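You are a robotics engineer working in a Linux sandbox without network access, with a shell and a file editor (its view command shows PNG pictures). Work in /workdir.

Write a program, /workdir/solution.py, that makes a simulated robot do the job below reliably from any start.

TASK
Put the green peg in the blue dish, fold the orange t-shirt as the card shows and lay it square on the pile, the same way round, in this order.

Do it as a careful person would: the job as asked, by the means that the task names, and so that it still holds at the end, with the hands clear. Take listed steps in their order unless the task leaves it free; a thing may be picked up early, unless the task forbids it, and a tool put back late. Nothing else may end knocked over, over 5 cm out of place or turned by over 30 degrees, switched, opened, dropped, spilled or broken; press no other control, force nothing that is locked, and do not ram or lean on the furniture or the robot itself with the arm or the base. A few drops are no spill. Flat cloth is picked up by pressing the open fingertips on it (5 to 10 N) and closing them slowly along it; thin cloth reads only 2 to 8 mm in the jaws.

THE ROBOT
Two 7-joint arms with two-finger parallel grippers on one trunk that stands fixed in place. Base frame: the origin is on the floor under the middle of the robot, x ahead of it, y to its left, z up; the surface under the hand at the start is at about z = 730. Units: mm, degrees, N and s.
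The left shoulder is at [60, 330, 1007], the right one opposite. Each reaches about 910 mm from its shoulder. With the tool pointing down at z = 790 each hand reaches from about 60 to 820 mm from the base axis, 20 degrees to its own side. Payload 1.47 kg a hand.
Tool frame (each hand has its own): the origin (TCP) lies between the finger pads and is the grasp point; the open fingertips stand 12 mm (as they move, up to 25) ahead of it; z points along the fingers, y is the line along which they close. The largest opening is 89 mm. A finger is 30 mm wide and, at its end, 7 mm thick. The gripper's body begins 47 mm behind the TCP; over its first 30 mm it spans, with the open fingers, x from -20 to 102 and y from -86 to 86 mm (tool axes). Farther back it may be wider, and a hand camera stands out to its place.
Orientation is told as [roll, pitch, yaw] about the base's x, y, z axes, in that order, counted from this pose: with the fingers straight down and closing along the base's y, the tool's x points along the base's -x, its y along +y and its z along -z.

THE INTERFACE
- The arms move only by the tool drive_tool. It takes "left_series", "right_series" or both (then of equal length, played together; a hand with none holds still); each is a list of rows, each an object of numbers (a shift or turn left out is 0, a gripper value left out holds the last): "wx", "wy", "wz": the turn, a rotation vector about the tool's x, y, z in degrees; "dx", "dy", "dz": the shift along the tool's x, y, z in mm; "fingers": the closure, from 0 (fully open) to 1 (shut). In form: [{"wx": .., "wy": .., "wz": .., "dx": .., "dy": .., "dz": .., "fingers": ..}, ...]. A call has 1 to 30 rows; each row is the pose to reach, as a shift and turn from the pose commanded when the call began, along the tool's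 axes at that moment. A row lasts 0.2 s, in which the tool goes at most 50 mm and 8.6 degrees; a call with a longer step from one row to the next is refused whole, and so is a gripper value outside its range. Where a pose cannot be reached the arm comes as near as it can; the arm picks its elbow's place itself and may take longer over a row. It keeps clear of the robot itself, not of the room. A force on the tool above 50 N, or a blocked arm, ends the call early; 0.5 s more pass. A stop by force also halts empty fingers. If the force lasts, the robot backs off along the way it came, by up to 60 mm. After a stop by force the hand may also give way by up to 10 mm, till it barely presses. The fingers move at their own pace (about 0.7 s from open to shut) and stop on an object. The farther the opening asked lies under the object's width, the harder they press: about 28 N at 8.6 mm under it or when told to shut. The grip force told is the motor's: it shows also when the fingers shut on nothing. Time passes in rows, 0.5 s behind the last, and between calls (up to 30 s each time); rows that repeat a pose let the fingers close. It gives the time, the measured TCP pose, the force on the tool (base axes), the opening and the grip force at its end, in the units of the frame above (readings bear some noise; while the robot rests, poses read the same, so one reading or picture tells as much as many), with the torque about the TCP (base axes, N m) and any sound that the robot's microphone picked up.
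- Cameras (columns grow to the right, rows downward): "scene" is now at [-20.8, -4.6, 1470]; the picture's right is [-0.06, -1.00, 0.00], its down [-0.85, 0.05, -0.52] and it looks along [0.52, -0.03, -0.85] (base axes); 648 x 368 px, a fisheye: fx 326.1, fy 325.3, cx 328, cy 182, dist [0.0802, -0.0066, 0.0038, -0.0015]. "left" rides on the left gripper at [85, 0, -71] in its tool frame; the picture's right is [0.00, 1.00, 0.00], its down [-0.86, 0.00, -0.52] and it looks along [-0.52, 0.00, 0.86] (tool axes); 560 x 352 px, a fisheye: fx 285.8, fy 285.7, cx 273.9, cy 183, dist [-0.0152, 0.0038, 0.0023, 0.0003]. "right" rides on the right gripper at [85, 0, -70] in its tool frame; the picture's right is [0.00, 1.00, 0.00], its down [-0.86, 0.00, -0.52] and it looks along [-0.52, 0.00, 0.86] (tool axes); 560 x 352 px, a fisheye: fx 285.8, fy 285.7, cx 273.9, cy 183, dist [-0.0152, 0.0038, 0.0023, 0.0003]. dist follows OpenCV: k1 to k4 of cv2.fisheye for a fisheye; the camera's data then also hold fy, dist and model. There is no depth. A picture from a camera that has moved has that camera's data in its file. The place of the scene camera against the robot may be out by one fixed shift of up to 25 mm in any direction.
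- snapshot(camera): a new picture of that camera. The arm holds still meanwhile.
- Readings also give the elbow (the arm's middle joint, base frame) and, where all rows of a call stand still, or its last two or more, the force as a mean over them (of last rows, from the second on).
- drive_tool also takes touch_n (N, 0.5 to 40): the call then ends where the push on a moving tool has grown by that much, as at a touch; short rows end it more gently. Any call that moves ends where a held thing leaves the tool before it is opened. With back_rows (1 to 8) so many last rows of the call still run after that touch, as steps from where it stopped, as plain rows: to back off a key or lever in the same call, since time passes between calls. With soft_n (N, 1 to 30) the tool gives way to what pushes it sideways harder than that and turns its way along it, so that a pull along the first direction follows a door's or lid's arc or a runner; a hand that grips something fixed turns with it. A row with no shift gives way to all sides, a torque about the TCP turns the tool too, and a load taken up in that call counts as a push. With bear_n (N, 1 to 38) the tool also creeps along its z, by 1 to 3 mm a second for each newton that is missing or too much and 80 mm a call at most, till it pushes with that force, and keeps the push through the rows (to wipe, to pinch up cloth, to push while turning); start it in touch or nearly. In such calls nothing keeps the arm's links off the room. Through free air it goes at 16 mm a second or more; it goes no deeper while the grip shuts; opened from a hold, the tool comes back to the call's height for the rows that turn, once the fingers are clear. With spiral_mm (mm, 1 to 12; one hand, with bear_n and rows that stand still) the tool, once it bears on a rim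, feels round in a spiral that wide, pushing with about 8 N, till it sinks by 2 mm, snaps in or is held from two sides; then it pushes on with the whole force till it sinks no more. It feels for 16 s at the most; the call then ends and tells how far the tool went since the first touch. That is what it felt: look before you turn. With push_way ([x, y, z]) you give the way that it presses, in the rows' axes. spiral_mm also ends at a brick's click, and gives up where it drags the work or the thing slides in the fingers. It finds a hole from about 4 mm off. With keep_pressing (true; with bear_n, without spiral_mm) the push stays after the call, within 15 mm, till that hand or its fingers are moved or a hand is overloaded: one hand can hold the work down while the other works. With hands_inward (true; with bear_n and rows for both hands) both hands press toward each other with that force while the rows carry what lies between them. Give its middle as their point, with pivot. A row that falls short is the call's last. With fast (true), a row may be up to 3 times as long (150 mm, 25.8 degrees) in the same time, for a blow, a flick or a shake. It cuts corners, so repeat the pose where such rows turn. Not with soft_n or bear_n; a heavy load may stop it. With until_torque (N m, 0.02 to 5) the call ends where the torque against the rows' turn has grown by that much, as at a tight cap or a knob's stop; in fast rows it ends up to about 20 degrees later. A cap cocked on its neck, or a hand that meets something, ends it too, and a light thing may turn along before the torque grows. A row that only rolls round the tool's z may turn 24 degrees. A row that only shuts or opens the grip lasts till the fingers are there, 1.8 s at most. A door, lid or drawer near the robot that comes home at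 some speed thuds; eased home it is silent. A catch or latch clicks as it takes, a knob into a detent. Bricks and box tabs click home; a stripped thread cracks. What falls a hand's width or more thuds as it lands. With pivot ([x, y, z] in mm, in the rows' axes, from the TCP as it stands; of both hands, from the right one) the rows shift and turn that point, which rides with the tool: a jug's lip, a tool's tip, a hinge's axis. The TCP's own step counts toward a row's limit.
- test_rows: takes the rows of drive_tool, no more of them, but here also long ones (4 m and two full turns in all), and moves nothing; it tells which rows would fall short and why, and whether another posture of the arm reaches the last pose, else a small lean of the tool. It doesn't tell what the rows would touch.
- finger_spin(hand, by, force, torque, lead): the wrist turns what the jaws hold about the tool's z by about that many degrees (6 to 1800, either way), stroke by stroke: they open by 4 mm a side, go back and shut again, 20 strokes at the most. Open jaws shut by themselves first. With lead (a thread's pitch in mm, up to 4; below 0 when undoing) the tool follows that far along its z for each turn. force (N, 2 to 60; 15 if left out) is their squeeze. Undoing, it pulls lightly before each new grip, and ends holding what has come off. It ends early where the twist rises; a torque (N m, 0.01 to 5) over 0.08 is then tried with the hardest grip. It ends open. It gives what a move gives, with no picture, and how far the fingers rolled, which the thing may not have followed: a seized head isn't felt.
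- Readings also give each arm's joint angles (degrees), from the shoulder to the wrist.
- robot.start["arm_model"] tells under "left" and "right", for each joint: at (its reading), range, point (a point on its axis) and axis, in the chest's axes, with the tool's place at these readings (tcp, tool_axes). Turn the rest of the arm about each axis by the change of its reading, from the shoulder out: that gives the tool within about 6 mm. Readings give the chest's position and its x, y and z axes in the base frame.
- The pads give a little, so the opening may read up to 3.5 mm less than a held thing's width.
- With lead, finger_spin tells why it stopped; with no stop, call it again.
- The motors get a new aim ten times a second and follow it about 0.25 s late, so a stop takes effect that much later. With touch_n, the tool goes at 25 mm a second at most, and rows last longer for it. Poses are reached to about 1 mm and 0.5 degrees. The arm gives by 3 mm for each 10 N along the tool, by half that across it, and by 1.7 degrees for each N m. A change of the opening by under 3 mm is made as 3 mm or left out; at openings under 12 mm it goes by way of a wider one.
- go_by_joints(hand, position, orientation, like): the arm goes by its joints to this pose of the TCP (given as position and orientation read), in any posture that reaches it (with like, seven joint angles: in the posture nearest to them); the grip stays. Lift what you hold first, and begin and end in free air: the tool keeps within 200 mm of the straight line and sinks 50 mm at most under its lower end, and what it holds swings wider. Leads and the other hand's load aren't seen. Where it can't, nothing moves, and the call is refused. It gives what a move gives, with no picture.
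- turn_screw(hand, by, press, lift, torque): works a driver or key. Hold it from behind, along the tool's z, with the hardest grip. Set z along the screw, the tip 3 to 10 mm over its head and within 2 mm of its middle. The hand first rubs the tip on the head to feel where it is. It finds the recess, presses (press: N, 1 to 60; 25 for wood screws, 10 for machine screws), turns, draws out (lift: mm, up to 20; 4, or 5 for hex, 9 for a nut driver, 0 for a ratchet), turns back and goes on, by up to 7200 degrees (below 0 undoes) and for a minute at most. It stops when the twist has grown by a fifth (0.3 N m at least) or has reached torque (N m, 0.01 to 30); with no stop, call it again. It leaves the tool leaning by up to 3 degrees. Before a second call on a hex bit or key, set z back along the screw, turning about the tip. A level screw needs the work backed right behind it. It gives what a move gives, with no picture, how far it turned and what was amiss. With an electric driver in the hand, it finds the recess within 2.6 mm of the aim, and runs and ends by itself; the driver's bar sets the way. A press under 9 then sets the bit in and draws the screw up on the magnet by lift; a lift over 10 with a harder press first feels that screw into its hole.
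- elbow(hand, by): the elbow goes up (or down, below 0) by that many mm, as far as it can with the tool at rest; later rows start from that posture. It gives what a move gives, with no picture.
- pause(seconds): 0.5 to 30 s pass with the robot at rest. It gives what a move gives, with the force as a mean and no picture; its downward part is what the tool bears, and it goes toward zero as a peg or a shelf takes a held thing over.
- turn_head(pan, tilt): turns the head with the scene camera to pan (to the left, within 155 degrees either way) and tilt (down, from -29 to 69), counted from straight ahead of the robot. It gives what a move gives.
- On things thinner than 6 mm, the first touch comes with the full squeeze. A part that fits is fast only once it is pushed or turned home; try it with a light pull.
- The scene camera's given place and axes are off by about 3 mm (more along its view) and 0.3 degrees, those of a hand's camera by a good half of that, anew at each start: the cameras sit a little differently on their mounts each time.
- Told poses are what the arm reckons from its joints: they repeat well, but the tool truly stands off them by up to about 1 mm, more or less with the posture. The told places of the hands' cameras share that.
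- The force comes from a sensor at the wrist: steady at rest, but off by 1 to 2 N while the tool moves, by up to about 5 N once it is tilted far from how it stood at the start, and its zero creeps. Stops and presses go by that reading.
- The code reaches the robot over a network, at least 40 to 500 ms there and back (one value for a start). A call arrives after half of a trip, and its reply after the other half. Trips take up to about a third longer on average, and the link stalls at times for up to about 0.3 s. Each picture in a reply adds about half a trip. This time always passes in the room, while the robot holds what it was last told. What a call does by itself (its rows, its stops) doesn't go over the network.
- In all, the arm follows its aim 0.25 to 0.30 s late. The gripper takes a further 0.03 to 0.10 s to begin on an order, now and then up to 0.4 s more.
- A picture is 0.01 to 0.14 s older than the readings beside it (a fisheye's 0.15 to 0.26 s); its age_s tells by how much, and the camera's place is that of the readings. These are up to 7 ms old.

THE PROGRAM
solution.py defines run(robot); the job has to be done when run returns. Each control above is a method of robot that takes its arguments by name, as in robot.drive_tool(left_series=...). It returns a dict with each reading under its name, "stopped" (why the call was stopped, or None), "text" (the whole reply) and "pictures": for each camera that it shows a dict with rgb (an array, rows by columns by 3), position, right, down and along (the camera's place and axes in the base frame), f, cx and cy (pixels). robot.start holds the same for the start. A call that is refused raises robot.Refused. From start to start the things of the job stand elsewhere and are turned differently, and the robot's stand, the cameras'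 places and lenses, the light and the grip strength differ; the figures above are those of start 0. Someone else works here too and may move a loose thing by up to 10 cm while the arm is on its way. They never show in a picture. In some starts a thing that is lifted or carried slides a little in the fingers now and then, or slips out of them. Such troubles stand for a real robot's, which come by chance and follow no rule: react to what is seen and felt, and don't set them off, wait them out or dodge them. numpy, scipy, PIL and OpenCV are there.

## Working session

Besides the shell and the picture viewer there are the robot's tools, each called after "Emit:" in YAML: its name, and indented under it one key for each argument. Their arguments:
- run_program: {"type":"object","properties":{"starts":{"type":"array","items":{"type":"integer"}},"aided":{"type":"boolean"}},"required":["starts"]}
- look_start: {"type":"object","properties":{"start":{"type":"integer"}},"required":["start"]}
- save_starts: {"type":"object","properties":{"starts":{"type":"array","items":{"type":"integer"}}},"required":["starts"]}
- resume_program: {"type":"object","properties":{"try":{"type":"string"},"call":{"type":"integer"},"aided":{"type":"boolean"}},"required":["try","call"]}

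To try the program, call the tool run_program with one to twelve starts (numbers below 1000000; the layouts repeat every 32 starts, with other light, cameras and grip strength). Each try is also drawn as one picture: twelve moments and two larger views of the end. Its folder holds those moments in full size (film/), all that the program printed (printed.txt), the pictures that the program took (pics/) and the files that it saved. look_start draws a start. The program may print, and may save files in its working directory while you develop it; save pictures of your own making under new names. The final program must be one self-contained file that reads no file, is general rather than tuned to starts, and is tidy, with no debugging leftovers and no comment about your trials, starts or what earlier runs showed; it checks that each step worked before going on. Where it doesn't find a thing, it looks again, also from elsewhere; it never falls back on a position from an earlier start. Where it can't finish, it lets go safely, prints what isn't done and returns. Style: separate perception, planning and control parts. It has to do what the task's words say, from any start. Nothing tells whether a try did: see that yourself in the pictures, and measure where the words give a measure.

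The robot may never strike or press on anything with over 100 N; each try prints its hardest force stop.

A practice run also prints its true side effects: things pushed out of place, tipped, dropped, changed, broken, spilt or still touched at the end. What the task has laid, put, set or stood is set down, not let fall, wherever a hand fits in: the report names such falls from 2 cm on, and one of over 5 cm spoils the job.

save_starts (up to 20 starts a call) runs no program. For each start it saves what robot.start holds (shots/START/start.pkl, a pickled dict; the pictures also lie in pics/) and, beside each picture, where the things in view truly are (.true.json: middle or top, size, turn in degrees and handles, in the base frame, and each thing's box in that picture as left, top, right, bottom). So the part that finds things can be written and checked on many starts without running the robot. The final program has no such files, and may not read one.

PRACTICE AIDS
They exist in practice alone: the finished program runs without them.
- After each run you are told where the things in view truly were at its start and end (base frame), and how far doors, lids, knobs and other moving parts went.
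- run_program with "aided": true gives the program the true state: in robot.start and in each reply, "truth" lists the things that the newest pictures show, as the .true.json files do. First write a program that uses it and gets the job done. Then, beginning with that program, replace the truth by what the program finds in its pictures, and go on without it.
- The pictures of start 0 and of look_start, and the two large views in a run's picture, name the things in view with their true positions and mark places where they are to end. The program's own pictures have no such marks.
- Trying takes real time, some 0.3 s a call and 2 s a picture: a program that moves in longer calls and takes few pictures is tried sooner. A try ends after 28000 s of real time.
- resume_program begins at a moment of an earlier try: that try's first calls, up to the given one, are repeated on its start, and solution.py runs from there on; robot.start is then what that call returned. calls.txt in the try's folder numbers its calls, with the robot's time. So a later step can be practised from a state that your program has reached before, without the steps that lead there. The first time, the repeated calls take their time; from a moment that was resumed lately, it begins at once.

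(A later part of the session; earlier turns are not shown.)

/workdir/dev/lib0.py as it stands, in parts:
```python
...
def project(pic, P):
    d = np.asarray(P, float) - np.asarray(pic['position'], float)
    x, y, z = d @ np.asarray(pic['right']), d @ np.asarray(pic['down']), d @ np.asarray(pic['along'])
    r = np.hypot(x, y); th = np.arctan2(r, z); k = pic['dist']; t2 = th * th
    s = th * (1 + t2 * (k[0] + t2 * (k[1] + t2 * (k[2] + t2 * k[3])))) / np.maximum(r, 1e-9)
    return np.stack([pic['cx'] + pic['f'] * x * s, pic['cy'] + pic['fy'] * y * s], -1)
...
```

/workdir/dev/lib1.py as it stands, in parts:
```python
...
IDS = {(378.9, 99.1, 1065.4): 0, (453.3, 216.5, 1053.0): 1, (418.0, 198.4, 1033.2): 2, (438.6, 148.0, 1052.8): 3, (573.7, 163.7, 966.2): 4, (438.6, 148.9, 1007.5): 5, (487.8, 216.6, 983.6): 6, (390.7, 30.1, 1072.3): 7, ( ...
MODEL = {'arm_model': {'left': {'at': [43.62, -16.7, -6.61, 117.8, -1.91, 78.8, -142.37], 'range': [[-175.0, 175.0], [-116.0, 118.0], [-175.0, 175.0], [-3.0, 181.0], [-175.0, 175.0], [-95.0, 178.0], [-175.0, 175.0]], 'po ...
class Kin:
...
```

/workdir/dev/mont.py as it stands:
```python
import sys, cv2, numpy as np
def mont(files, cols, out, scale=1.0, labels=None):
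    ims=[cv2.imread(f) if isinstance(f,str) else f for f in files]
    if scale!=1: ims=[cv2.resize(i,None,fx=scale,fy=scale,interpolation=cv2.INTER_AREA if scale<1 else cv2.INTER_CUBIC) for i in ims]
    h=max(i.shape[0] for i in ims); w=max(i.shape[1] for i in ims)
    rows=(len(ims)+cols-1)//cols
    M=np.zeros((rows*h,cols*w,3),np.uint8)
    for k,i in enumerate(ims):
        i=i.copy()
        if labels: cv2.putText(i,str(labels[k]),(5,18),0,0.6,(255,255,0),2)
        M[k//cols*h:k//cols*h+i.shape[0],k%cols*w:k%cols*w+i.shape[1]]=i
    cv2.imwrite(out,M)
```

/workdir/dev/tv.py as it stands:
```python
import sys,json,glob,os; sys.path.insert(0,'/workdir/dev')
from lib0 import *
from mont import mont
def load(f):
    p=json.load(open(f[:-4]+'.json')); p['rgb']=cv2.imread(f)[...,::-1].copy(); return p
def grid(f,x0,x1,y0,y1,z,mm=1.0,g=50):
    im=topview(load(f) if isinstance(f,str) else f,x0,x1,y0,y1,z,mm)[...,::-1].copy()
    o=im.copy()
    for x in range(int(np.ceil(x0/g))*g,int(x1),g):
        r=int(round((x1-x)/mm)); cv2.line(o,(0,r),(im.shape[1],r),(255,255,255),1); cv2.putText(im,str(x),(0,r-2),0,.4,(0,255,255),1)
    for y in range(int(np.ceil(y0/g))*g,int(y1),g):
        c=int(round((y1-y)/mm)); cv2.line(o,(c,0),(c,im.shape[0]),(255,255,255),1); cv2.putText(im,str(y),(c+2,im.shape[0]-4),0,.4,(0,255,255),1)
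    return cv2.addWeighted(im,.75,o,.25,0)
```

```bash
cd /workdir; cat runs/006_start8/log.txt | cut -c1-600; grep -h reach runs/006_start2/log.txt | cut -c1-600; grep -h "^\[arc" runs/006*/log.txt | cut -c1-300; cd dev; python3 - <<'E'
from tv import *
ims=[];lab=[]
for s in (1,2,6,15,18):
    f=sorted(glob.glob(f'../runs/006_start{s}/pics/*right.png'))[-1]
    ims.append(grid(f,230,780,-330,170,735)); lab.append(s)
f=sorted(glob.glob(f'../runs/006_start1/pics/*right.png'))
ims.append(cv2.imread(f[2]));lab.append('1 arc end')
mont(ims,3,'m1.png',labels=lab)
E
```

```text
VARIANT 8 1 25 0.85 0 0
[go] t=5.2 w=4 | r [605.2, -372.7, 900.3, -180.1, -0.1, -0.2] F[0.1, 0.0, 0.2] o31.7 g0.0 J[54, 42, -76, 100, 43, 73, -32] | l [327.0, -15.0, 900.1, 0.1, 0.1, 0.0] F[0.0, 0.1, 0.2] o31.7 g0.1 J[50, -4, 2, 128, 0, 55, -128]
[pinch approach] t=7.9 w=8 | r [629.0, -364.9, 810.1, -179.9, -0.0, 1.3] F[0.3, 0.2, 0.5] o31.7 g0.1 J[46, 49, -64, 99, 50, 66, -34] | l [326.6, -187.5, 814.5, 0.2, -0.1, 1.4] F[-0.5, 0.4, 0.5] o31.7 g0.0 J[24, 41, 49, 95, -35, 61, -95] left hand out of reach, approached as far as the arm can: row 5 (row 5: the arm would meet the other arm; short by 11.0 mm and 0.0 degrees)
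[release] t=26.7 w=195 | r [636.0, -38.9, 786.9, -180.1, 0.0, 13.8] F[-0.4, -0.5, -0.3] o17.6 g0.1 J[56, 51, -48, 85, 56, 63, -7] | l [325.2, -127.8, 757.2, -0.2, -0.0, 19.1] F[0.0, -0.2, -0.1] o18.4 g0.0 J[22, 112, 119, 87, -113, 135, -82] left hand out of reach, approached as far as the arm can: row 6 (row 6: the arm would meet the other arm; short by 28.0 mm and 5.0 degrees)
[arc] t=22.0 w=109 | r [635.7, -72.9, 737.9, -180.1, 0.1, 0.1] F[-0.3, -0.2, 1.6] o2.7 g5.2 J[45, 49, -28, 85, 27, 52, 9] | l [325.7, -163.3, 738.2, 0.1, -0.3, 0.1] F[0.0, -0.1, 1.4] o2.7 g10.2 J[79, 35, -19, 106, 16, 42, -129]
[arc] t=18.5 w=79 | r [636.2, -71.9, 739.7, -180.1, -0.1, 0.1] F[0.1, -0.9, 0.8] o2.8 g3.9 J[47, 50, -31, 84, 30, 54, 8]
[arc] t=17.8 w=73 | r [635.2, -63.8, 739.8, -180.0, -0.2, 20.0] F[0.0, -0.2, 0.4] o2.9 g4.3 J[26, 43, -8, 93, 37, 44, -6]
[arc] t=23.1 w=165 | r [636.1, -74.1, 740.0, -179.9, -0.0, 19.9] F[-0.1, 0.1, 0.3] o2.9 g4.8 J[51, 52, -44, 91, 65, 59, -20] | l [325.4, -164.1, 737.8, -0.1, 0.1, 20.0] F[0.3, 0.2, 1.5] o3.2 g27.6 J[24, 95, 98, 74, -94, 116, -82]
[arc] t=23.9 w=161 | r [585.5, -132.8, 739.9, -180.0, -0.1, 0.1] F[-0.4, -0.3, 1.4] o2.9 g5.4 J[55, 41, -39, 104, 35, 47, -2] | l [275.5, -223.1, 736.6, -0.1, 0.0, 0.0] F[0.1, -0.4, 2.3] o3.5 g21.9 J[95, 44, -32, 96, 30, 48, -130]
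```

View /workdir/dev/m1.png

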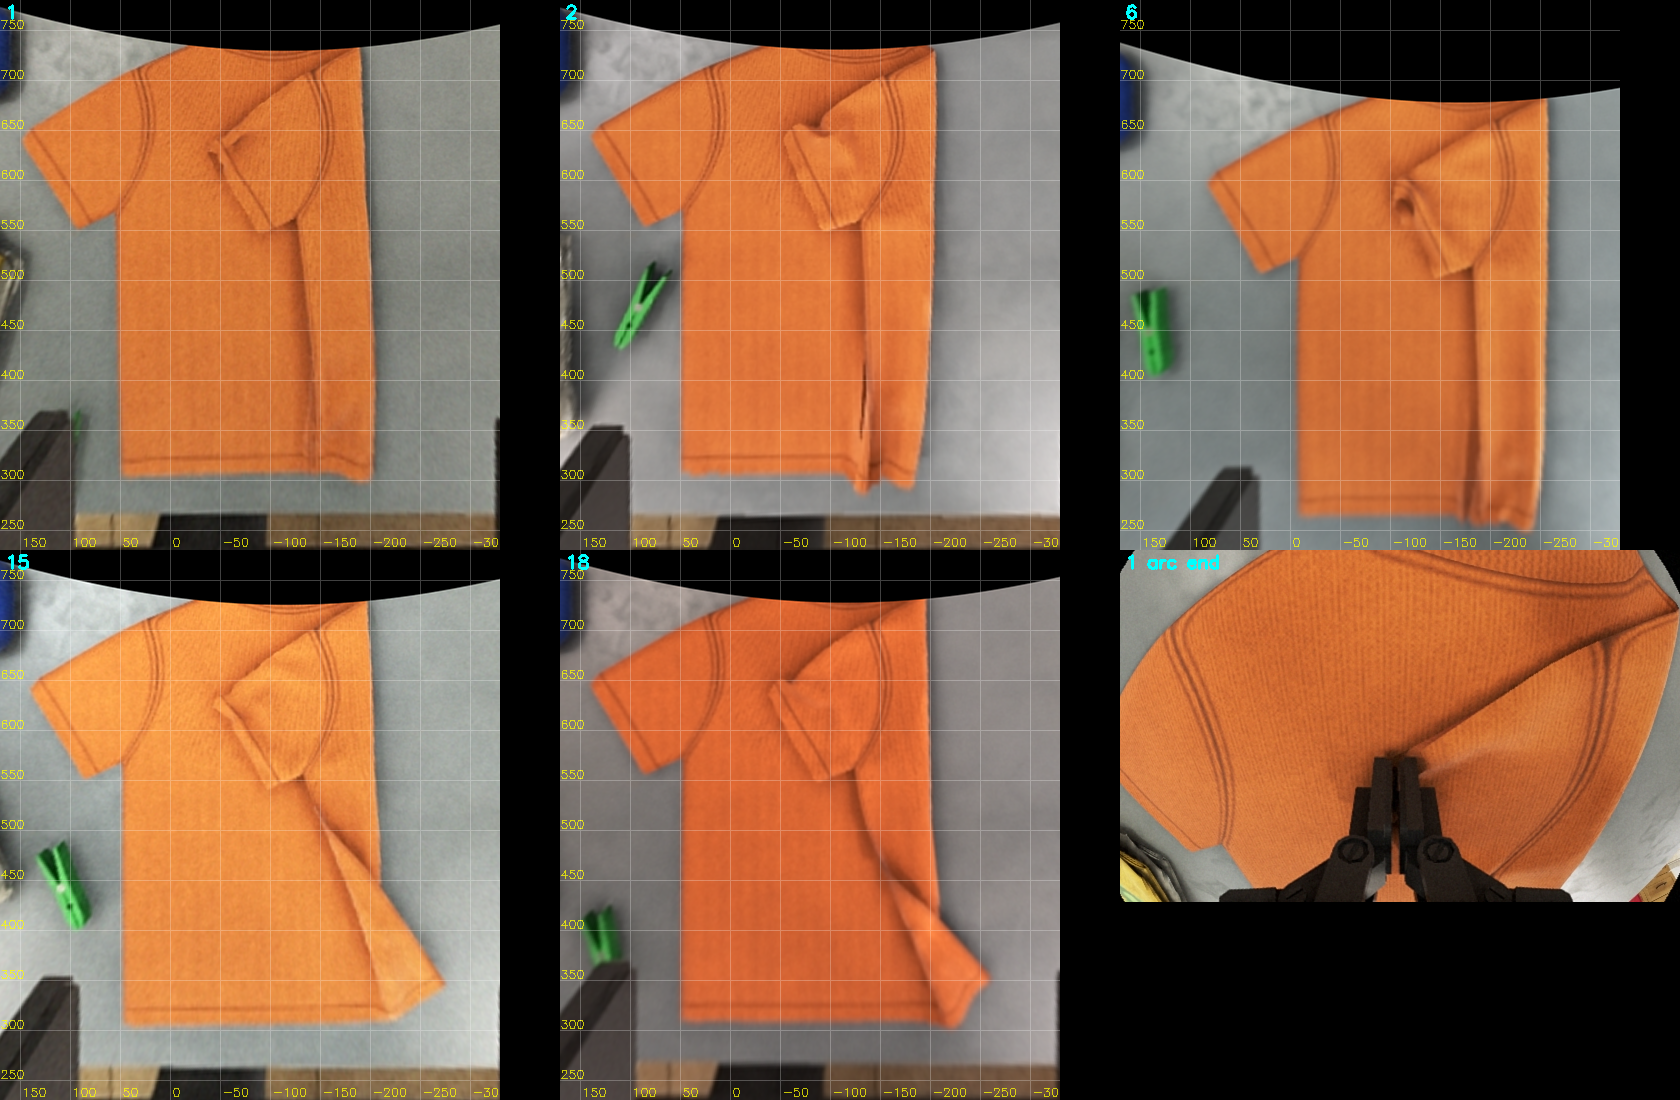

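```bash
cd /workdir/dev; python3 - <<'E'
from tv import *
import pickle
rows=[]
for s in range(20):
    T={}
    for c in ['scene','left','right']:
        for t in json.load(open(f'../shots/{s}/pics/000_{c}.true.json'))['things']:
            if t['name']!='folded t-shirt' or t['centre'][2]>750: T[t['name']]=t
    sh=T['orange t-shirt']['centre']; pl=T['folded t-shirt']['centre']; pg=T['green peg']['centre']; d=T['kid dish']['top']
    out=f'{s:2d}'
    for c in ['scene','left','right']:
        p=load(f'../shots/{s}/pics/000_{c}.png')
        def col(P):
            u,v=project(p,np.array(P,float)).round().astype(int)
            if not(2<u<p['rgb'].shape[1]-2 and 2<v<p['rgb'].shape[0]-2): return '     -     '
            k=np.median(p['rgb'][v-2:v+3,u-2:u+3].reshape(-1,3),0).astype(int); return '%3d,%3d,%3d'%tuple(k)
        out+=' |'+c[0]+' o '+col([sh[0],sh[1]+100,732])+' y '+col([pl[0]+30,pl[1]-55,770])+' t '+col([sh[0]+90,sh[1]+300,730])
    print(out)
mont([f'../shots/{s}/pics/000_left.png' for s in range(20)],5,'m1.png',scale=.7,labels=list(range(20)))
E
```

```text
 0 |s o 198, 92, 46 y 168,127, 42 t  99, 94, 90 |l o 227,131, 60 y 214,176, 53 t 145,140,132 |r o 231,147, 70 y 223,199, 73 t 161,162,161
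 1 |s o 131, 61, 30 y 135,104, 34 t  71, 71, 67 |l o 255,203, 98 y 255,255,102 t 241,247,236 |r o 225,139, 64 y 216,197, 72 t 160,163,154
 2 |s o 163, 77, 40 y 176,140, 49 t  88, 89, 87 |l o 192, 94, 48 y 215,178, 56 t 107,108,108 |r o 225,112, 58 y 244,209, 90 t 140,139,138
 3 |s o 181, 80, 39 y 193,146, 50 t  97, 89, 83 |l o 188, 95, 47 y 207,175, 57 t  99,101, 98 |r o 199,121, 61 y 215,213, 96 t 126,136,135
 4 |s o 121, 57, 28 y 116, 90, 27 t  64, 65, 66 |l o 218,122, 62 y      -      t 144,142,141 |r o 191, 88, 46 y      -      t 114,111,108
 5 |s o 170, 81, 41 y 166,131, 43 t  95, 97, 94 |l o 255,137, 65 y 244,195, 60 t 156,153,145 |r o 232,138, 68 y 230,208, 79 t 153,159,155
 6 |s o 147, 70, 37 y 155,123, 42 t  84, 86, 87 |l o 206,101, 50 y 207,167, 51 t 126,126,121 |r o 218,121, 59 y 221,199, 79 t 149,154,152
 7 |s o 177, 84, 40 y 161,124, 37 t  84, 83, 77 |l o 208,126, 57 y 208,181, 55 t 135,134,127 |r o 167, 78, 37 y 152,118, 40 t  92, 91, 85
 8 |s o 180, 95, 50 y 200,175, 61 t 101,110,108 |l o 185, 99, 47 y 190,169, 53 t 109,114,111 |r o 175, 83, 41 y 194,157, 60 t 100,100, 94
 9 |s o 135, 64, 34 y 174,140, 50 t  61, 62, 62 |l o 126, 58, 28 y 178,136, 44 t  65, 63, 59 |r o 154, 71, 35 y 198,164, 61 t  86, 82, 78
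10 |s o 167, 83, 47 y 180,152, 56 t  82, 86, 92 |l o 230,121, 63 y 242,206, 73 t 134,135,139 |r o 199,101, 56 y 214,184, 90 t 110,112,118
11 |s o 128, 60, 32 y 144,114, 41 t  66, 67, 68 |l o 226,121, 64 y 240,211, 73 t 125,129,134 |r o 215,120, 63 y 222,202, 83 t 131,137,143
12 |s o 136, 64, 32 y 197,160, 53 t  69, 72, 76 |l o  91, 46, 25 y      -      t  44, 45, 48 |r o 158, 75, 36 y 209,184, 72 t  87, 90, 92
13 |s o 164, 77, 41 y 152,119, 40 t  65, 66, 66 |l o 189, 97, 53 y      -      t  73, 75, 76 |r o 135, 60, 29 y 122, 92, 39 t  52, 52, 52
14 |s o 151, 70, 35 y 172,137, 43 t  83, 83, 81 |l o 187, 93, 49 y 195,160, 50 t 104,106,103 |r o 255,137, 65 y 255,232, 81 t 172,171,165
15 |s o 183, 93, 47 y 196,166, 54 t  89, 96, 95 |l o 189, 99, 49 y 206,179, 58 t 102,110,109 |r o 246,151, 73 y 253,242,123 t 156,163,162
16 |s o 156, 75, 40 y 141,110, 43 t  86, 88, 90 |l o 176, 87, 47 y 189,154, 51 t  97,102,106 |r o 165, 82, 41 y 184,157, 62 t 103,107,107
17 |s o 149, 69, 36 y 177,134, 47 t  77, 75, 74 |l o 234,110, 56 y 255,209, 65 t 115,111,109 |r o 189, 94, 48 y 211,190, 78 t 110,112,114
18 |s o 176, 81, 42 y 170,129, 47 t  89, 86, 83 |l o 255,174, 84 y 255,255, 86 t 199,193,187 |r o 234,132, 63 y 236,202, 81 t 162,153,148
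19 |s o 150, 78, 44 y 154,132, 49 t  87, 98,107 |l o 255,176, 97 y 255,255, 94 t 183,193,204 |r o 170, 87, 51 y      -      t  91, 98,103
```

View /workdir/dev/m1.png

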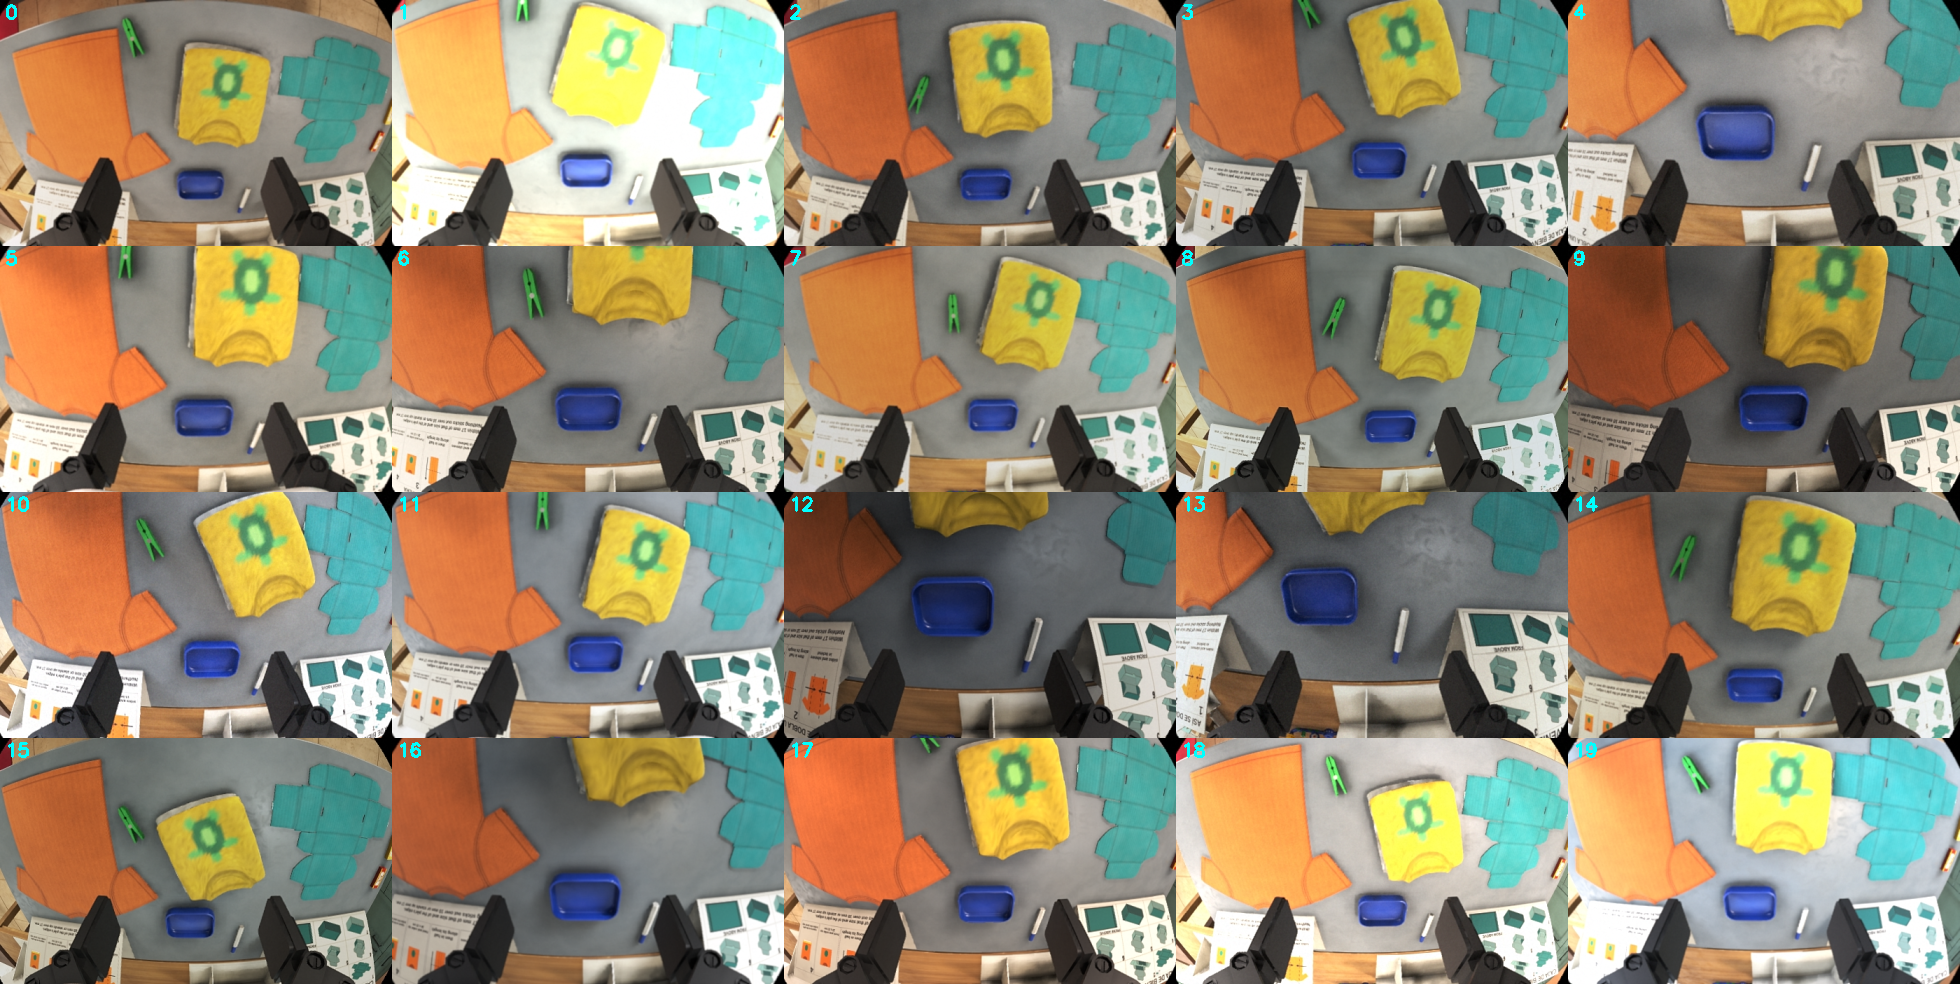

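```bash
mkdir -p /workdir/src; cd /workdir/src; cat > a_head.py <<'E'
"""Puts the green peg in the blue dish, folds the orange t-shirt and lays it on the pile.

The shirt lies on its front. As the card shows, its sides and sleeves are folded in
and it is folded in half; it is then lifted by that fold, turned round and laid on
the pile with its front and collar up. Units: mm, degrees, N; base frame.
"""
from dataclasses import dataclass, replace

import cv2
import numpy as np
from scipy import ndimage
from scipy.spatial.transform import Rotation

TABLE = 730.0
FOLDED_WIDTH, FOLDED_LENGTH = 180.0, 220.0
EDGE_TOLERANCE = 17.0

HANDS = ("left", "right")
SIDE = {"left": 1.0, "right": -1.0}
FULL_OPENING = 89.0
TIP_AHEAD = 25.0
TOOL_DOWN = np.diag([-1.0, 1.0, -1.0])


class Trouble(Exception):
    """A step that did not work."""


def unit(angle):
    return np.array([np.cos(np.radians(angle)), np.sin(np.radians(angle))])


def heading(vector):
    return float(np.degrees(np.arctan2(vector[1], vector[0])))


def wrap(angle, near=0.0, period=360.0):
    return near + (angle - near + period / 2) % period - period / 2


@dataclass(frozen=True)
class Frame:
    """Axes on the table: u runs along the angle, v to the left of it."""
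    origin: np.ndarray
    angle: float

    @property
    def u(self):
        return unit(self.angle)

    @property
    def v(self):
        return unit(self.angle + 90)

    def point(self, u, v):
        return self.origin + u * self.u + v * self.v

    def local(self, points):
        return (np.asarray(points) - self.origin) @ np.array([self.u, self.v]).T


@dataclass(frozen=True)
class Box(Frame):
    """A rectangle about the origin, with its length along u."""
    length: float
    width: float

    def inset(self, points):
        """How far the points lie inside the nearest edge."""
        return np.min([self.length / 2, self.width / 2] - np.abs(self.local(points)), axis=-1)

    def corners(self):
        return np.array([self.point(a * self.length / 2, b * self.width / 2)
                         for a in (-1, 1) for b in (-1, 1)])
E
cat > b_perception.py <<'E'


# ---------------------------------------------------------------- perception

def project(picture, points):
    """Pixels of base-frame points in a fisheye picture."""
    rays = np.asarray(points, float) - picture["position"]
    x, y, z = (rays @ np.asarray(picture[axis]) for axis in ("right", "down", "along"))
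    radius = np.hypot(x, y)
    angle = np.arctan2(radius, z)
    bent = angle * np.polyval([*picture["dist"][::-1], 1.0], angle ** 2)
    scale = np.where(angle < 1.3, bent, 10.0) / np.maximum(radius, 1e-9)
    return np.stack([picture["cx"] + picture["f"] * x * scale,
                     picture["cy"] + picture["fy"] * y * scale], axis=-1)


def clear_pixels(picture):
    """The pixels that show the room and not the camera's own fingers."""
    clear = np.ones(picture["rgb"].shape[:2], np.uint8)
    clear[picture["rgb"].max(axis=2) < 6] = 0
    if "tool" in picture:
        position, axes, opening = picture["tool"]
        gap, tip = opening / 2, TIP_AHEAD + 1 - 12 * (opening / FULL_OPENING) ** 3
        pad = [(gap - 2, tip), (gap + 10, tip), (gap - 2, tip - 50), (gap + 18, tip - 50)]
        link = [(gap - 2, tip - 38), (gap + 24, tip - 38), (gap - 8, -50), (gap + 48, -50)]
        for side in (-1, 1):
            for part in (pad, link):
                solid = np.array([(x, side * y, z) for x in (-18, 18) for y, z in part])
                pixels = project(picture, position + solid @ axes.T)
                cv2.fillConvexPoly(clear, cv2.convexHull(np.int32(pixels)), 0)
    return clear


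class TopView:
    """A picture laid flat on the level plane at height z, round a centre."""

    def __init__(self, picture, centre, reach, z, cell=1.0):
        steps = np.arange(-reach, reach + cell, cell)
        self.cell = cell
        self.xy = np.stack(np.meshgrid(centre[0] + steps, centre[1] + steps, indexing="ij"), axis=-1)
        pixels = np.float32(project(picture, np.dstack([self.xy, np.full(self.xy.shape[:2], z)])))
        smooth = cv2.GaussianBlur(np.float32(picture["rgb"]), (0, 0), 0.6)
        self.rgb = cv2.remap(smooth, pixels, None, cv2.INTER_LINEAR)
        self.seen = cv2.remap(clear_pixels(picture), pixels, None, cv2.INTER_NEAREST) > 0
        self.hue, self.saturation, self.value = cv2.split(cv2.cvtColor(self.rgb / 255, cv2.COLOR_RGB2HSV))

    def coloured(self, low, high, saturation):
        return (self.seen & ((self.hue - low) % 360 <= (high - low) % 360)
                & (self.saturation > saturation) & (self.value > 0.08))

    def warm(self):
        """Orange or yellow; glare makes the one look like the other."""
        return self.coloured(5, 68, 0.36)

    def green(self):
        return self.coloured(85, 150, 0.36)

    def blue(self):
        return self.coloured(205, 255, 0.42)

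    def blobs(self, mask, smallest, largest, close=3.0):
        """The mask's pieces with holes filled, largest first, within these areas (mm2)."""
        size = 2 * max(1, round(close / self.cell)) + 1
        mask = cv2.morphologyEx(np.uint8(mask), cv2.MORPH_CLOSE, np.ones((size, size), np.uint8))
        mask = cv2.morphologyEx(mask, cv2.MORPH_OPEN, np.ones((3, 3), np.uint8))
        labels, _ = ndimage.label(ndimage.binary_fill_holes(mask))
        areas = np.bincount(labels.ravel())[1:] * self.cell ** 2
        return [labels == k + 1 for k in np.argsort(-areas) if smallest <= areas[k] <= largest]

    def outline(self, blob):
        return self.xy[blob & ~ndimage.binary_erosion(blob)]

    def hidden_share(self, blob):
        """The share of a blob's rim that borders on what the picture doesn't show."""
        rim = ndimage.binary_dilation(blob, iterations=3) & ~blob
        return 1 - self.seen[rim].mean()


def enclosing_box(points):
    """The smallest rectangle round the points, its length being the longer side."""
    centre, (a, b), angle = cv2.minAreaRect(np.float32(points))
    return Box(np.array(centre), wrap(angle if a >= b else angle + 90, period=180), max(a, b), min(a, b))


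def edge_line(points, low, high, side):
    """Slope and offset of the second coordinate's outer limit, between low and high of the first."""
    points = points[(points[:, 0] >= low) & (points[:, 0] <= high)]
    bins = np.int32((points[:, 0] - low) / 4)
    limit = np.array([points[bins == k][np.argmax(side * points[bins == k, 1])] for k in np.unique(bins)])
    if len(limit) < 5:
        raise Trouble("an edge of the cloth is not in view")
    weights = np.ones(len(limit))
    for _ in range(6):
        line = np.polyfit(limit[:, 0], limit[:, 1], 1, w=weights)
        weights = 1 / np.hypot(1.5, limit[:, 1] - np.polyval(line, limit[:, 0]))
    return line


def squared_box(outline, angle):
    """The rectangle of a folded garment, set by its two long sides, near the given angle."""
    frame = Frame(outline.mean(axis=0), angle)
    for _ in range(3):
        local = frame.local(outline)
        start, end = local[:, 0].min(), local[:, 0].max()
        trim = 0.14 * (end - start)
        left, right = (edge_line(local, start + trim, end - trim, side) for side in (1, -1))
        middle, axis = (start + end) / 2, (left + right) / 2
        frame = Frame(frame.point(middle, np.polyval(axis, middle)), frame.angle + np.degrees(np.arctan(axis[0])))
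    return Box(frame.origin, frame.angle, end - start, np.polyval(left - right, middle))


def search_view(picture, z):
    return TopView(picture, (500.0, 0.0), 620, z, cell=2.0)


def find_peg(view, pile=None):
    """The peg's box; the green print on the pile is told from it by its shape and depth of colour."""
    found = []
    for blob in view.blobs(view.green(), 450, 3200):
        points = view.xy[blob]
        box = enclosing_box(points)
        on_pile = pile is not None and pile.inset(box.origin) > 0
        if 62 < box.length < 115 and box.width < 44 and view.hidden_share(blob) < 0.15:
            axis = np.linalg.eigh(np.cov(points.T))[1][:, 1]
            frame = Frame(points.mean(axis=0), wrap(heading(axis), period=180))
            along = frame.local(points)[:, 0]
            centre = frame.point((along.min() + along.max()) / 2, 0)
            found.append((on_pile, abs(box.length - 84), Box(centre, frame.angle, box.length, box.width)))
    return min(found, key=lambda entry: entry[:2])[2] if found else None


def find_dish(view):
    for blob in view.blobs(view.blue(), 6000, 24000, close=6):
        box = enclosing_box(view.xy[blob])
        if box.length < 190 and box.width > 70 and view.hidden_share(blob) < 0.1:
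            return box
    return None


def dish_is_at(view, dish):
    """Whether the part of the dish that is in view lies where the box says."""
    open_view = view.seen & ~ndimage.binary_dilation(view.green(), iterations=4)
    inset, blue = dish.inset(view.xy), view.blue()
    inner, ring = open_view & (inset > 6) & (inset < 20), open_view & (inset < -14) & (inset > -28)
    return inner.sum() > 500 and blue[inner].mean() > 0.7 and blue[ring].mean() < 0.06


def find_pile(view):
    """The box of the pile's top shirt, with u towards its collar."""
    area = FOLDED_WIDTH * FOLDED_LENGTH
    yellow = view.warm() & (view.hue > 35)
    for blob in view.blobs(yellow, 0.6 * area, 1.6 * area):
        outline = view.outline(blob)
        rough = enclosing_box(outline)
        if rough.length < 1.3 * FOLDED_LENGTH and view.hidden_share(blob) < 0.1:
            return collar_ahead(squared_box(outline, rough.angle), outline)
    return None


def collar_ahead(box, outline):
    """Turns a folded shirt's box so that u points to the end with the neck's hollow."""
    local = box.local(outline)
    middle = local[np.abs(local[:, 1]) < 0.08 * box.width, 0]
    return box if middle.max() < -middle.min() else replace(box, angle=wrap(box.angle + 180))


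def top_height(first, second, box):
    """The height at which two pictures from different places agree on the top of the box."""
    heights = np.arange(TABLE + 10, TABLE + 130, 2.0)
    scores = []
    for z in heights:
        views = [TopView(picture, box.origin, 130, z, cell=2.0) for picture in (first, second)]
        shared = views[0].seen & views[1].seen & (box.inset(views[0].xy) > 22)
        tints = [(view.rgb[..., 0] / (view.rgb.sum(axis=2) + 1))[shared] for view in views]
        scores.append(np.corrcoef(*tints)[0, 1] if shared.sum() > 500 else -1.0)
    if max(scores) < 0.6:
        raise Trouble("the height of the pile can't be made out")
    return float(heights[int(np.argmax(scores))])


def find_cloth(view, pile):
    """The outline of the shirt on the table, if the picture shows enough of it."""
    beside_pile = pile.inset(view.xy) < -8
    for blob in view.blobs(view.warm() & beside_pile, 0.5 * FOLDED_WIDTH * FOLDED_LENGTH, 260000):
        if np.median(view.saturation[blob]) > 0.5 and view.hidden_share(blob) < 0.2:
            rim = blob & ~ndimage.binary_erosion(blob)
            return view.xy[rim & ndimage.binary_erosion(view.seen, iterations=3)]
    return None


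@dataclass(frozen=True)
class Shirt(Frame):
    """The shirt on the table: origin in the middle of the hem, u towards the collar."""
    length: float
    outline: np.ndarray

    def side_line(self, side, low=0.04, high=0.48):
        return edge_line(self.outline, low * self.length, high * self.length, side)

    def side_at(self, side, u):
        return float(np.polyval(self.side_line(side), u))

    def sleeve_tip(self, side):
        reach = side * self.outline[:, 1]
        return np.array([self.outline[reach > reach.max() - 3, 0].mean(), side * reach.max()])

    def shoulder(self):
        """How far the shoulders reach along u, beside the collar."""
        out = np.abs(self.outline[:, 1])
        ends = [self.outline[(out > 72) & (out < 84) & (side * self.outline[:, 1] > 0), 0] for side in (1, -1)]
        return float(np.mean([end.max() for end in ends if len(end)]))


def mirror_axis(outline):
    """The direction from hem to collar of a shirt that lies open."""
    centre = outline.mean(axis=0)
    sample = outline[::6] - centre

    def mismatch(angle):
        local = Frame(np.zeros(2), angle).local(sample)
        return np.linalg.norm(local[:, None] - local[None] * [1, -1], axis=2).min(axis=1).mean()

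    angle = min(np.arange(-90.0, 90.0, 3.0), key=mismatch)
    local = Frame(centre, angle).local(outline)
    return angle if local[np.argmax(np.abs(local[:, 1])), 0] > 0 else wrap(angle + 180)


def measure_shirt(outline, angle):
    """Sets the shirt's frame by the lower part of its two sides and by its hem."""
    frame = Frame(outline.mean(axis=0), angle)
    for _ in range(3):
        local = frame.local(outline)
        start, end = local[:, 0].min(), local[:, 0].max()
        left, right = (edge_line(local, start + 25, (start + end) / 2 - 10, side) for side in (1, -1))
        axis = (left + right) / 2
        hem = edge_line(local[:, ::-1], np.polyval(right, start) + 15, np.polyval(left, start) - 15, -1)
        v = np.polyval(axis, start)
        frame = Frame(frame.point(np.polyval(hem, v), v), frame.angle + np.degrees(np.arctan(axis[0])))
    local = frame.local(outline)
    return Shirt(frame.origin, frame.angle, float(local[:, 0].max()), local)
E
cd /workdir/dev; cat > tp.py <<'E'
import sys,json,pickle,time; sys.path.insert(0,'/workdir/dev')
exec(open('/workdir/src/a_head.py').read()+open('/workdir/src/b_perception.py').read())
def truths(s):
    T={}
    for c in ['scene','left','right']:
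        for t in json.load(open(f'/workdir/shots/{s}/pics/000_{c}.true.json'))['things']:
            if t['name']!='folded t-shirt' or t['centre'][2]>750: T[t['name']]=t
    return T
def pics(s):
    d=pickle.load(open(f'/workdir/shots/{s}/start.pkl','rb'))
    for h in HANDS: d['pictures'][h]['tool']=(np.array(d[h+'_position']),Rotation.from_euler('xyz',d[h+'_orientation'],degrees=True).as_matrix()@TOOL_DOWN,d[h+'_opening'])
    return d['pictures']
if __name__=='__main__':
  t0=time.time()
  for s in range(20):
    T=truths(s); P=pics(s); out=f'{s:2d}'
    tp=T['folded t-shirt']; tpile=Box(np.array(tp['centre'][:2]),tp['yaw']+90,229,189)
    def err(b,c,a): return '      none      ' if b is None else '%4.0f%4.0f%5.1f'%(*(b.origin-c[:2]),wrap(b.angle-a,period=180))+' %3.0fx%3.0f'%(b.length,b.width)
    v=search_view(P['left'],767); pile=find_pile(v)
    out+=' pile '+err(pile,tp['centre'],tp['yaw']+90)+(' BACK' if pile and abs(pile.angle)>90 else '')
    if pile:
        try: out+=' z%.0f'%top_height(P['left'],P['right'],pile)
        except Trouble: out+=' z ? '
    out+=' peg '+err(find_peg(search_view(P['left'],740),tpile),T['green peg']['centre'],T['green peg']['yaw'])
    out+=' dish '+err(find_dish(search_view(P['left'],752)),T['kid dish']['top'],90)
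    o=find_cloth(search_view(P['right'],733),tpile)
    if o is not None:
        sh=measure_shirt(o,mirror_axis(o)); c=np.mean(T['orange t-shirt']['own_corners'][:2],0)
        out+=' shirt %4.0f%4.0f%5.1f L%3.0f w%4.0f%5.0f'%(*(sh.origin-c[:2]),sh.angle,sh.length,sh.side_at(1,20),sh.side_at(-1,20))+str(sh.sleeve_tip(1).round())+str(sh.sleeve_tip(-1).round())+' %.0f'%sh.shoulder()
    print(out)
  print(time.time()-t0)
  from mont import mont
  ims=[]
  for s in (0,1):
    p=pics(s)['left']; im=p['rgb'][...,::-1].copy(); im[clear_pixels(p)==0,1]+=60; ims.append(im)
  mont(ims,2,'m1.png')
E
python3 tp.py
```

```text
 0 pile   -9  -2  0.8 218x177 z762 peg   -3  -3  0.8  82x 25 dish  -11  -2  0.0 126x116 shirt   -2  -3 -0.2 L444 w 165 -164[321. 252.][ 333. -256.] 432
 1 pile   -4  -2  0.3 217x174 z768 peg       none       dish   -3  -2  0.0 126x112
 2 pile   -5  -2  0.5 216x175 z770 peg   -1  -0 -0.3  80x 22 dish   -7  -2  0.0 130x120
 3 pile   -4   0  0.8 217x176 z762 peg       none       dish   -4   0  0.0 130x118
 4 pile       none       peg       none       dish   -2  -4  0.0 130x110
 5 pile       none       peg       none       dish   -8   1  0.0 128x114
 6 pile       none       peg   -1  -0  0.0  80x 25 dish   -5   0  0.0 130x116Traceback (most recent call last):
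  File "/workdir/dev/tp.py", line 28, in <module>
    sh=measure_shirt(o,mirror_axis(o)); c=np.mean(T['orange t-shirt']['own_corners'][:2],0)
  File "<string>", line 310, in measure_shirt
  File "<string>", line 165, in edge_line
Trouble: an edge of the cloth is not in view
```

```bash
cd /workdir && ls -la . dev src runs | head -100 && cat src/a_head.py
```

```text
.:
total 44
drwxr-xr-x  8 agent agent  4096 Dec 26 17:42 .
drwxr-xr-x 22 root  root   4096 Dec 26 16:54 ..
drwxr-xr-x  2 agent agent  4096 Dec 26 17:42 dev
drwxr-xr-x  2 agent agent  4096 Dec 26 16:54 pics
drwxr-xr-x 13 agent agent  4096 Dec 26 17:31 runs
drwxr-xr-x 22 agent agent  4096 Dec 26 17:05 shots
-rw-r--r--  1 agent agent 11211 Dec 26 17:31 solution.py
drwxr-xr-x  2 agent agent  4096 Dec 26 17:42 src
drwxr-xr-x  3 agent agent  4096 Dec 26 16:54 start0

dev:
total 5512
drwxr-xr-x 2 agent agent    4096 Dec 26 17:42 .
drwxr-xr-x 8 agent agent    4096 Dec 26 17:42 ..
-rw-r--r-- 1 agent agent    2988 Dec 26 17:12 kin.py
-rw-r--r-- 1 agent agent    8566 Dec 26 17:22 lib0.py
-rw-r--r-- 1 agent agent    9540 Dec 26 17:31 lib1.py
-rw-r--r-- 1 agent agent 2938735 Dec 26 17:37 m1.png
-rw-r--r-- 1 agent agent 2647973 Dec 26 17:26 m2.png
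-rw-r--r-- 1 agent agent     647 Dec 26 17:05 mont.py
-rw-r--r-- 1 agent agent    2089 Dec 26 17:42 tp.py
-rw-r--r-- 1 agent agent     770 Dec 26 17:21 tv.py
-rw-r--r-- 1 agent agent     816 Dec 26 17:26 v.py

runs:
total 52
drwxr-xr-x 13 agent agent 4096 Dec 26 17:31 .
drwxr-xr-x  8 agent agent 4096 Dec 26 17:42 ..
drwxr-xr-x  4 agent agent 4096 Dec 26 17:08 002_start2
drwxr-xr-x  4 agent agent 4096 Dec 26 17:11 003_start2
drwxr-xr-x  4 agent agent 4096 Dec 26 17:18 004_start2
drwxr-xr-x  4 agent agent 4096 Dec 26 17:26 005_start1
drwxr-xr-x  4 agent agent 4096 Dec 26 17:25 005_start18
drwxr-xr-x  4 agent agent 4096 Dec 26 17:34 006_start1
drwxr-xr-x  4 agent agent 4096 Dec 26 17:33 006_start15
drwxr-xr-x  4 agent agent 4096 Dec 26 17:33 006_start18
drwxr-xr-x  4 agent agent 4096 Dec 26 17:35 006_start2
drwxr-xr-x  4 agent agent 4096 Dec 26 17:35 006_start6
drwxr-xr-x  4 agent agent 4096 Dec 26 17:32 006_start8

src:
total 24
drwxr-xr-x 2 agent agent  4096 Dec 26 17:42 .
drwxr-xr-x 8 agent agent  4096 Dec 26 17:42 ..
-rw-r--r-- 1 agent agent  2027 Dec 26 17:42 a_head.py
-rw-r--r-- 1 agent agent 11193 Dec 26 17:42 b_perception.py
"""Puts the green peg in the blue dish, folds the orange t-shirt and lays it on the pile.

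The shirt lies on its front. As the card shows, its sides and sleeves are folded in
and it is folded in half; it is then lifted by that fold, turned round and laid on
the pile with its front and collar up. Units: mm, degrees, N; base frame.
"""
from dataclasses import dataclass, replace

import cv2
import numpy as np
from scipy import ndimage
from scipy.spatial.transform import Rotation

TABLE = 730.0
FOLDED_WIDTH, FOLDED_LENGTH = 180.0, 220.0
EDGE_TOLERANCE = 17.0

HANDS = ("left", "right")
SIDE = {"left": 1.0, "right": -1.0}
FULL_OPENING = 89.0
TIP_AHEAD = 25.0
TOOL_DOWN = np.diag([-1.0, 1.0, -1.0])


class Trouble(Exception):
    """A step that did not work."""


def unit(angle):
    return np.array([np.cos(np.radians(angle)), np.sin(np.radians(angle))])


def heading(vector):
    return float(np.degrees(np.arctan2(vector[1], vector[0])))


def wrap(angle, near=0.0, period=360.0):
    return near + (angle - near + period / 2) % period - period / 2


@dataclass(frozen=True)
class Frame:
    """Axes on the table: u runs along the angle, v to the left of it."""
    origin: np.ndarray
    angle: float

    @property
    def u(self):
        return unit(self.angle)

    @property
    def v(self):
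        return unit(self.angle + 90)

    def point(self, u, v):
        return self.origin + u * self.u + v * self.v

    def local(self, points):
        return (np.asarray(points) - self.origin) @ np.array([self.u, self.v]).T


@dataclass(frozen=True)
class Box(Frame):
    """A rectangle about the origin, with its length along u."""
    length: float
    width: float

    def inset(self, points):
        """How far the points lie inside the nearest edge."""
        return np.min([self.length / 2, self.width / 2] - np.abs(self.local(points)), axis=-1)

    def corners(self):
        return np.array([self.point(a * self.length / 2, b * self.width / 2)
                         for a in (-1, 1) for b in (-1, 1)])
```

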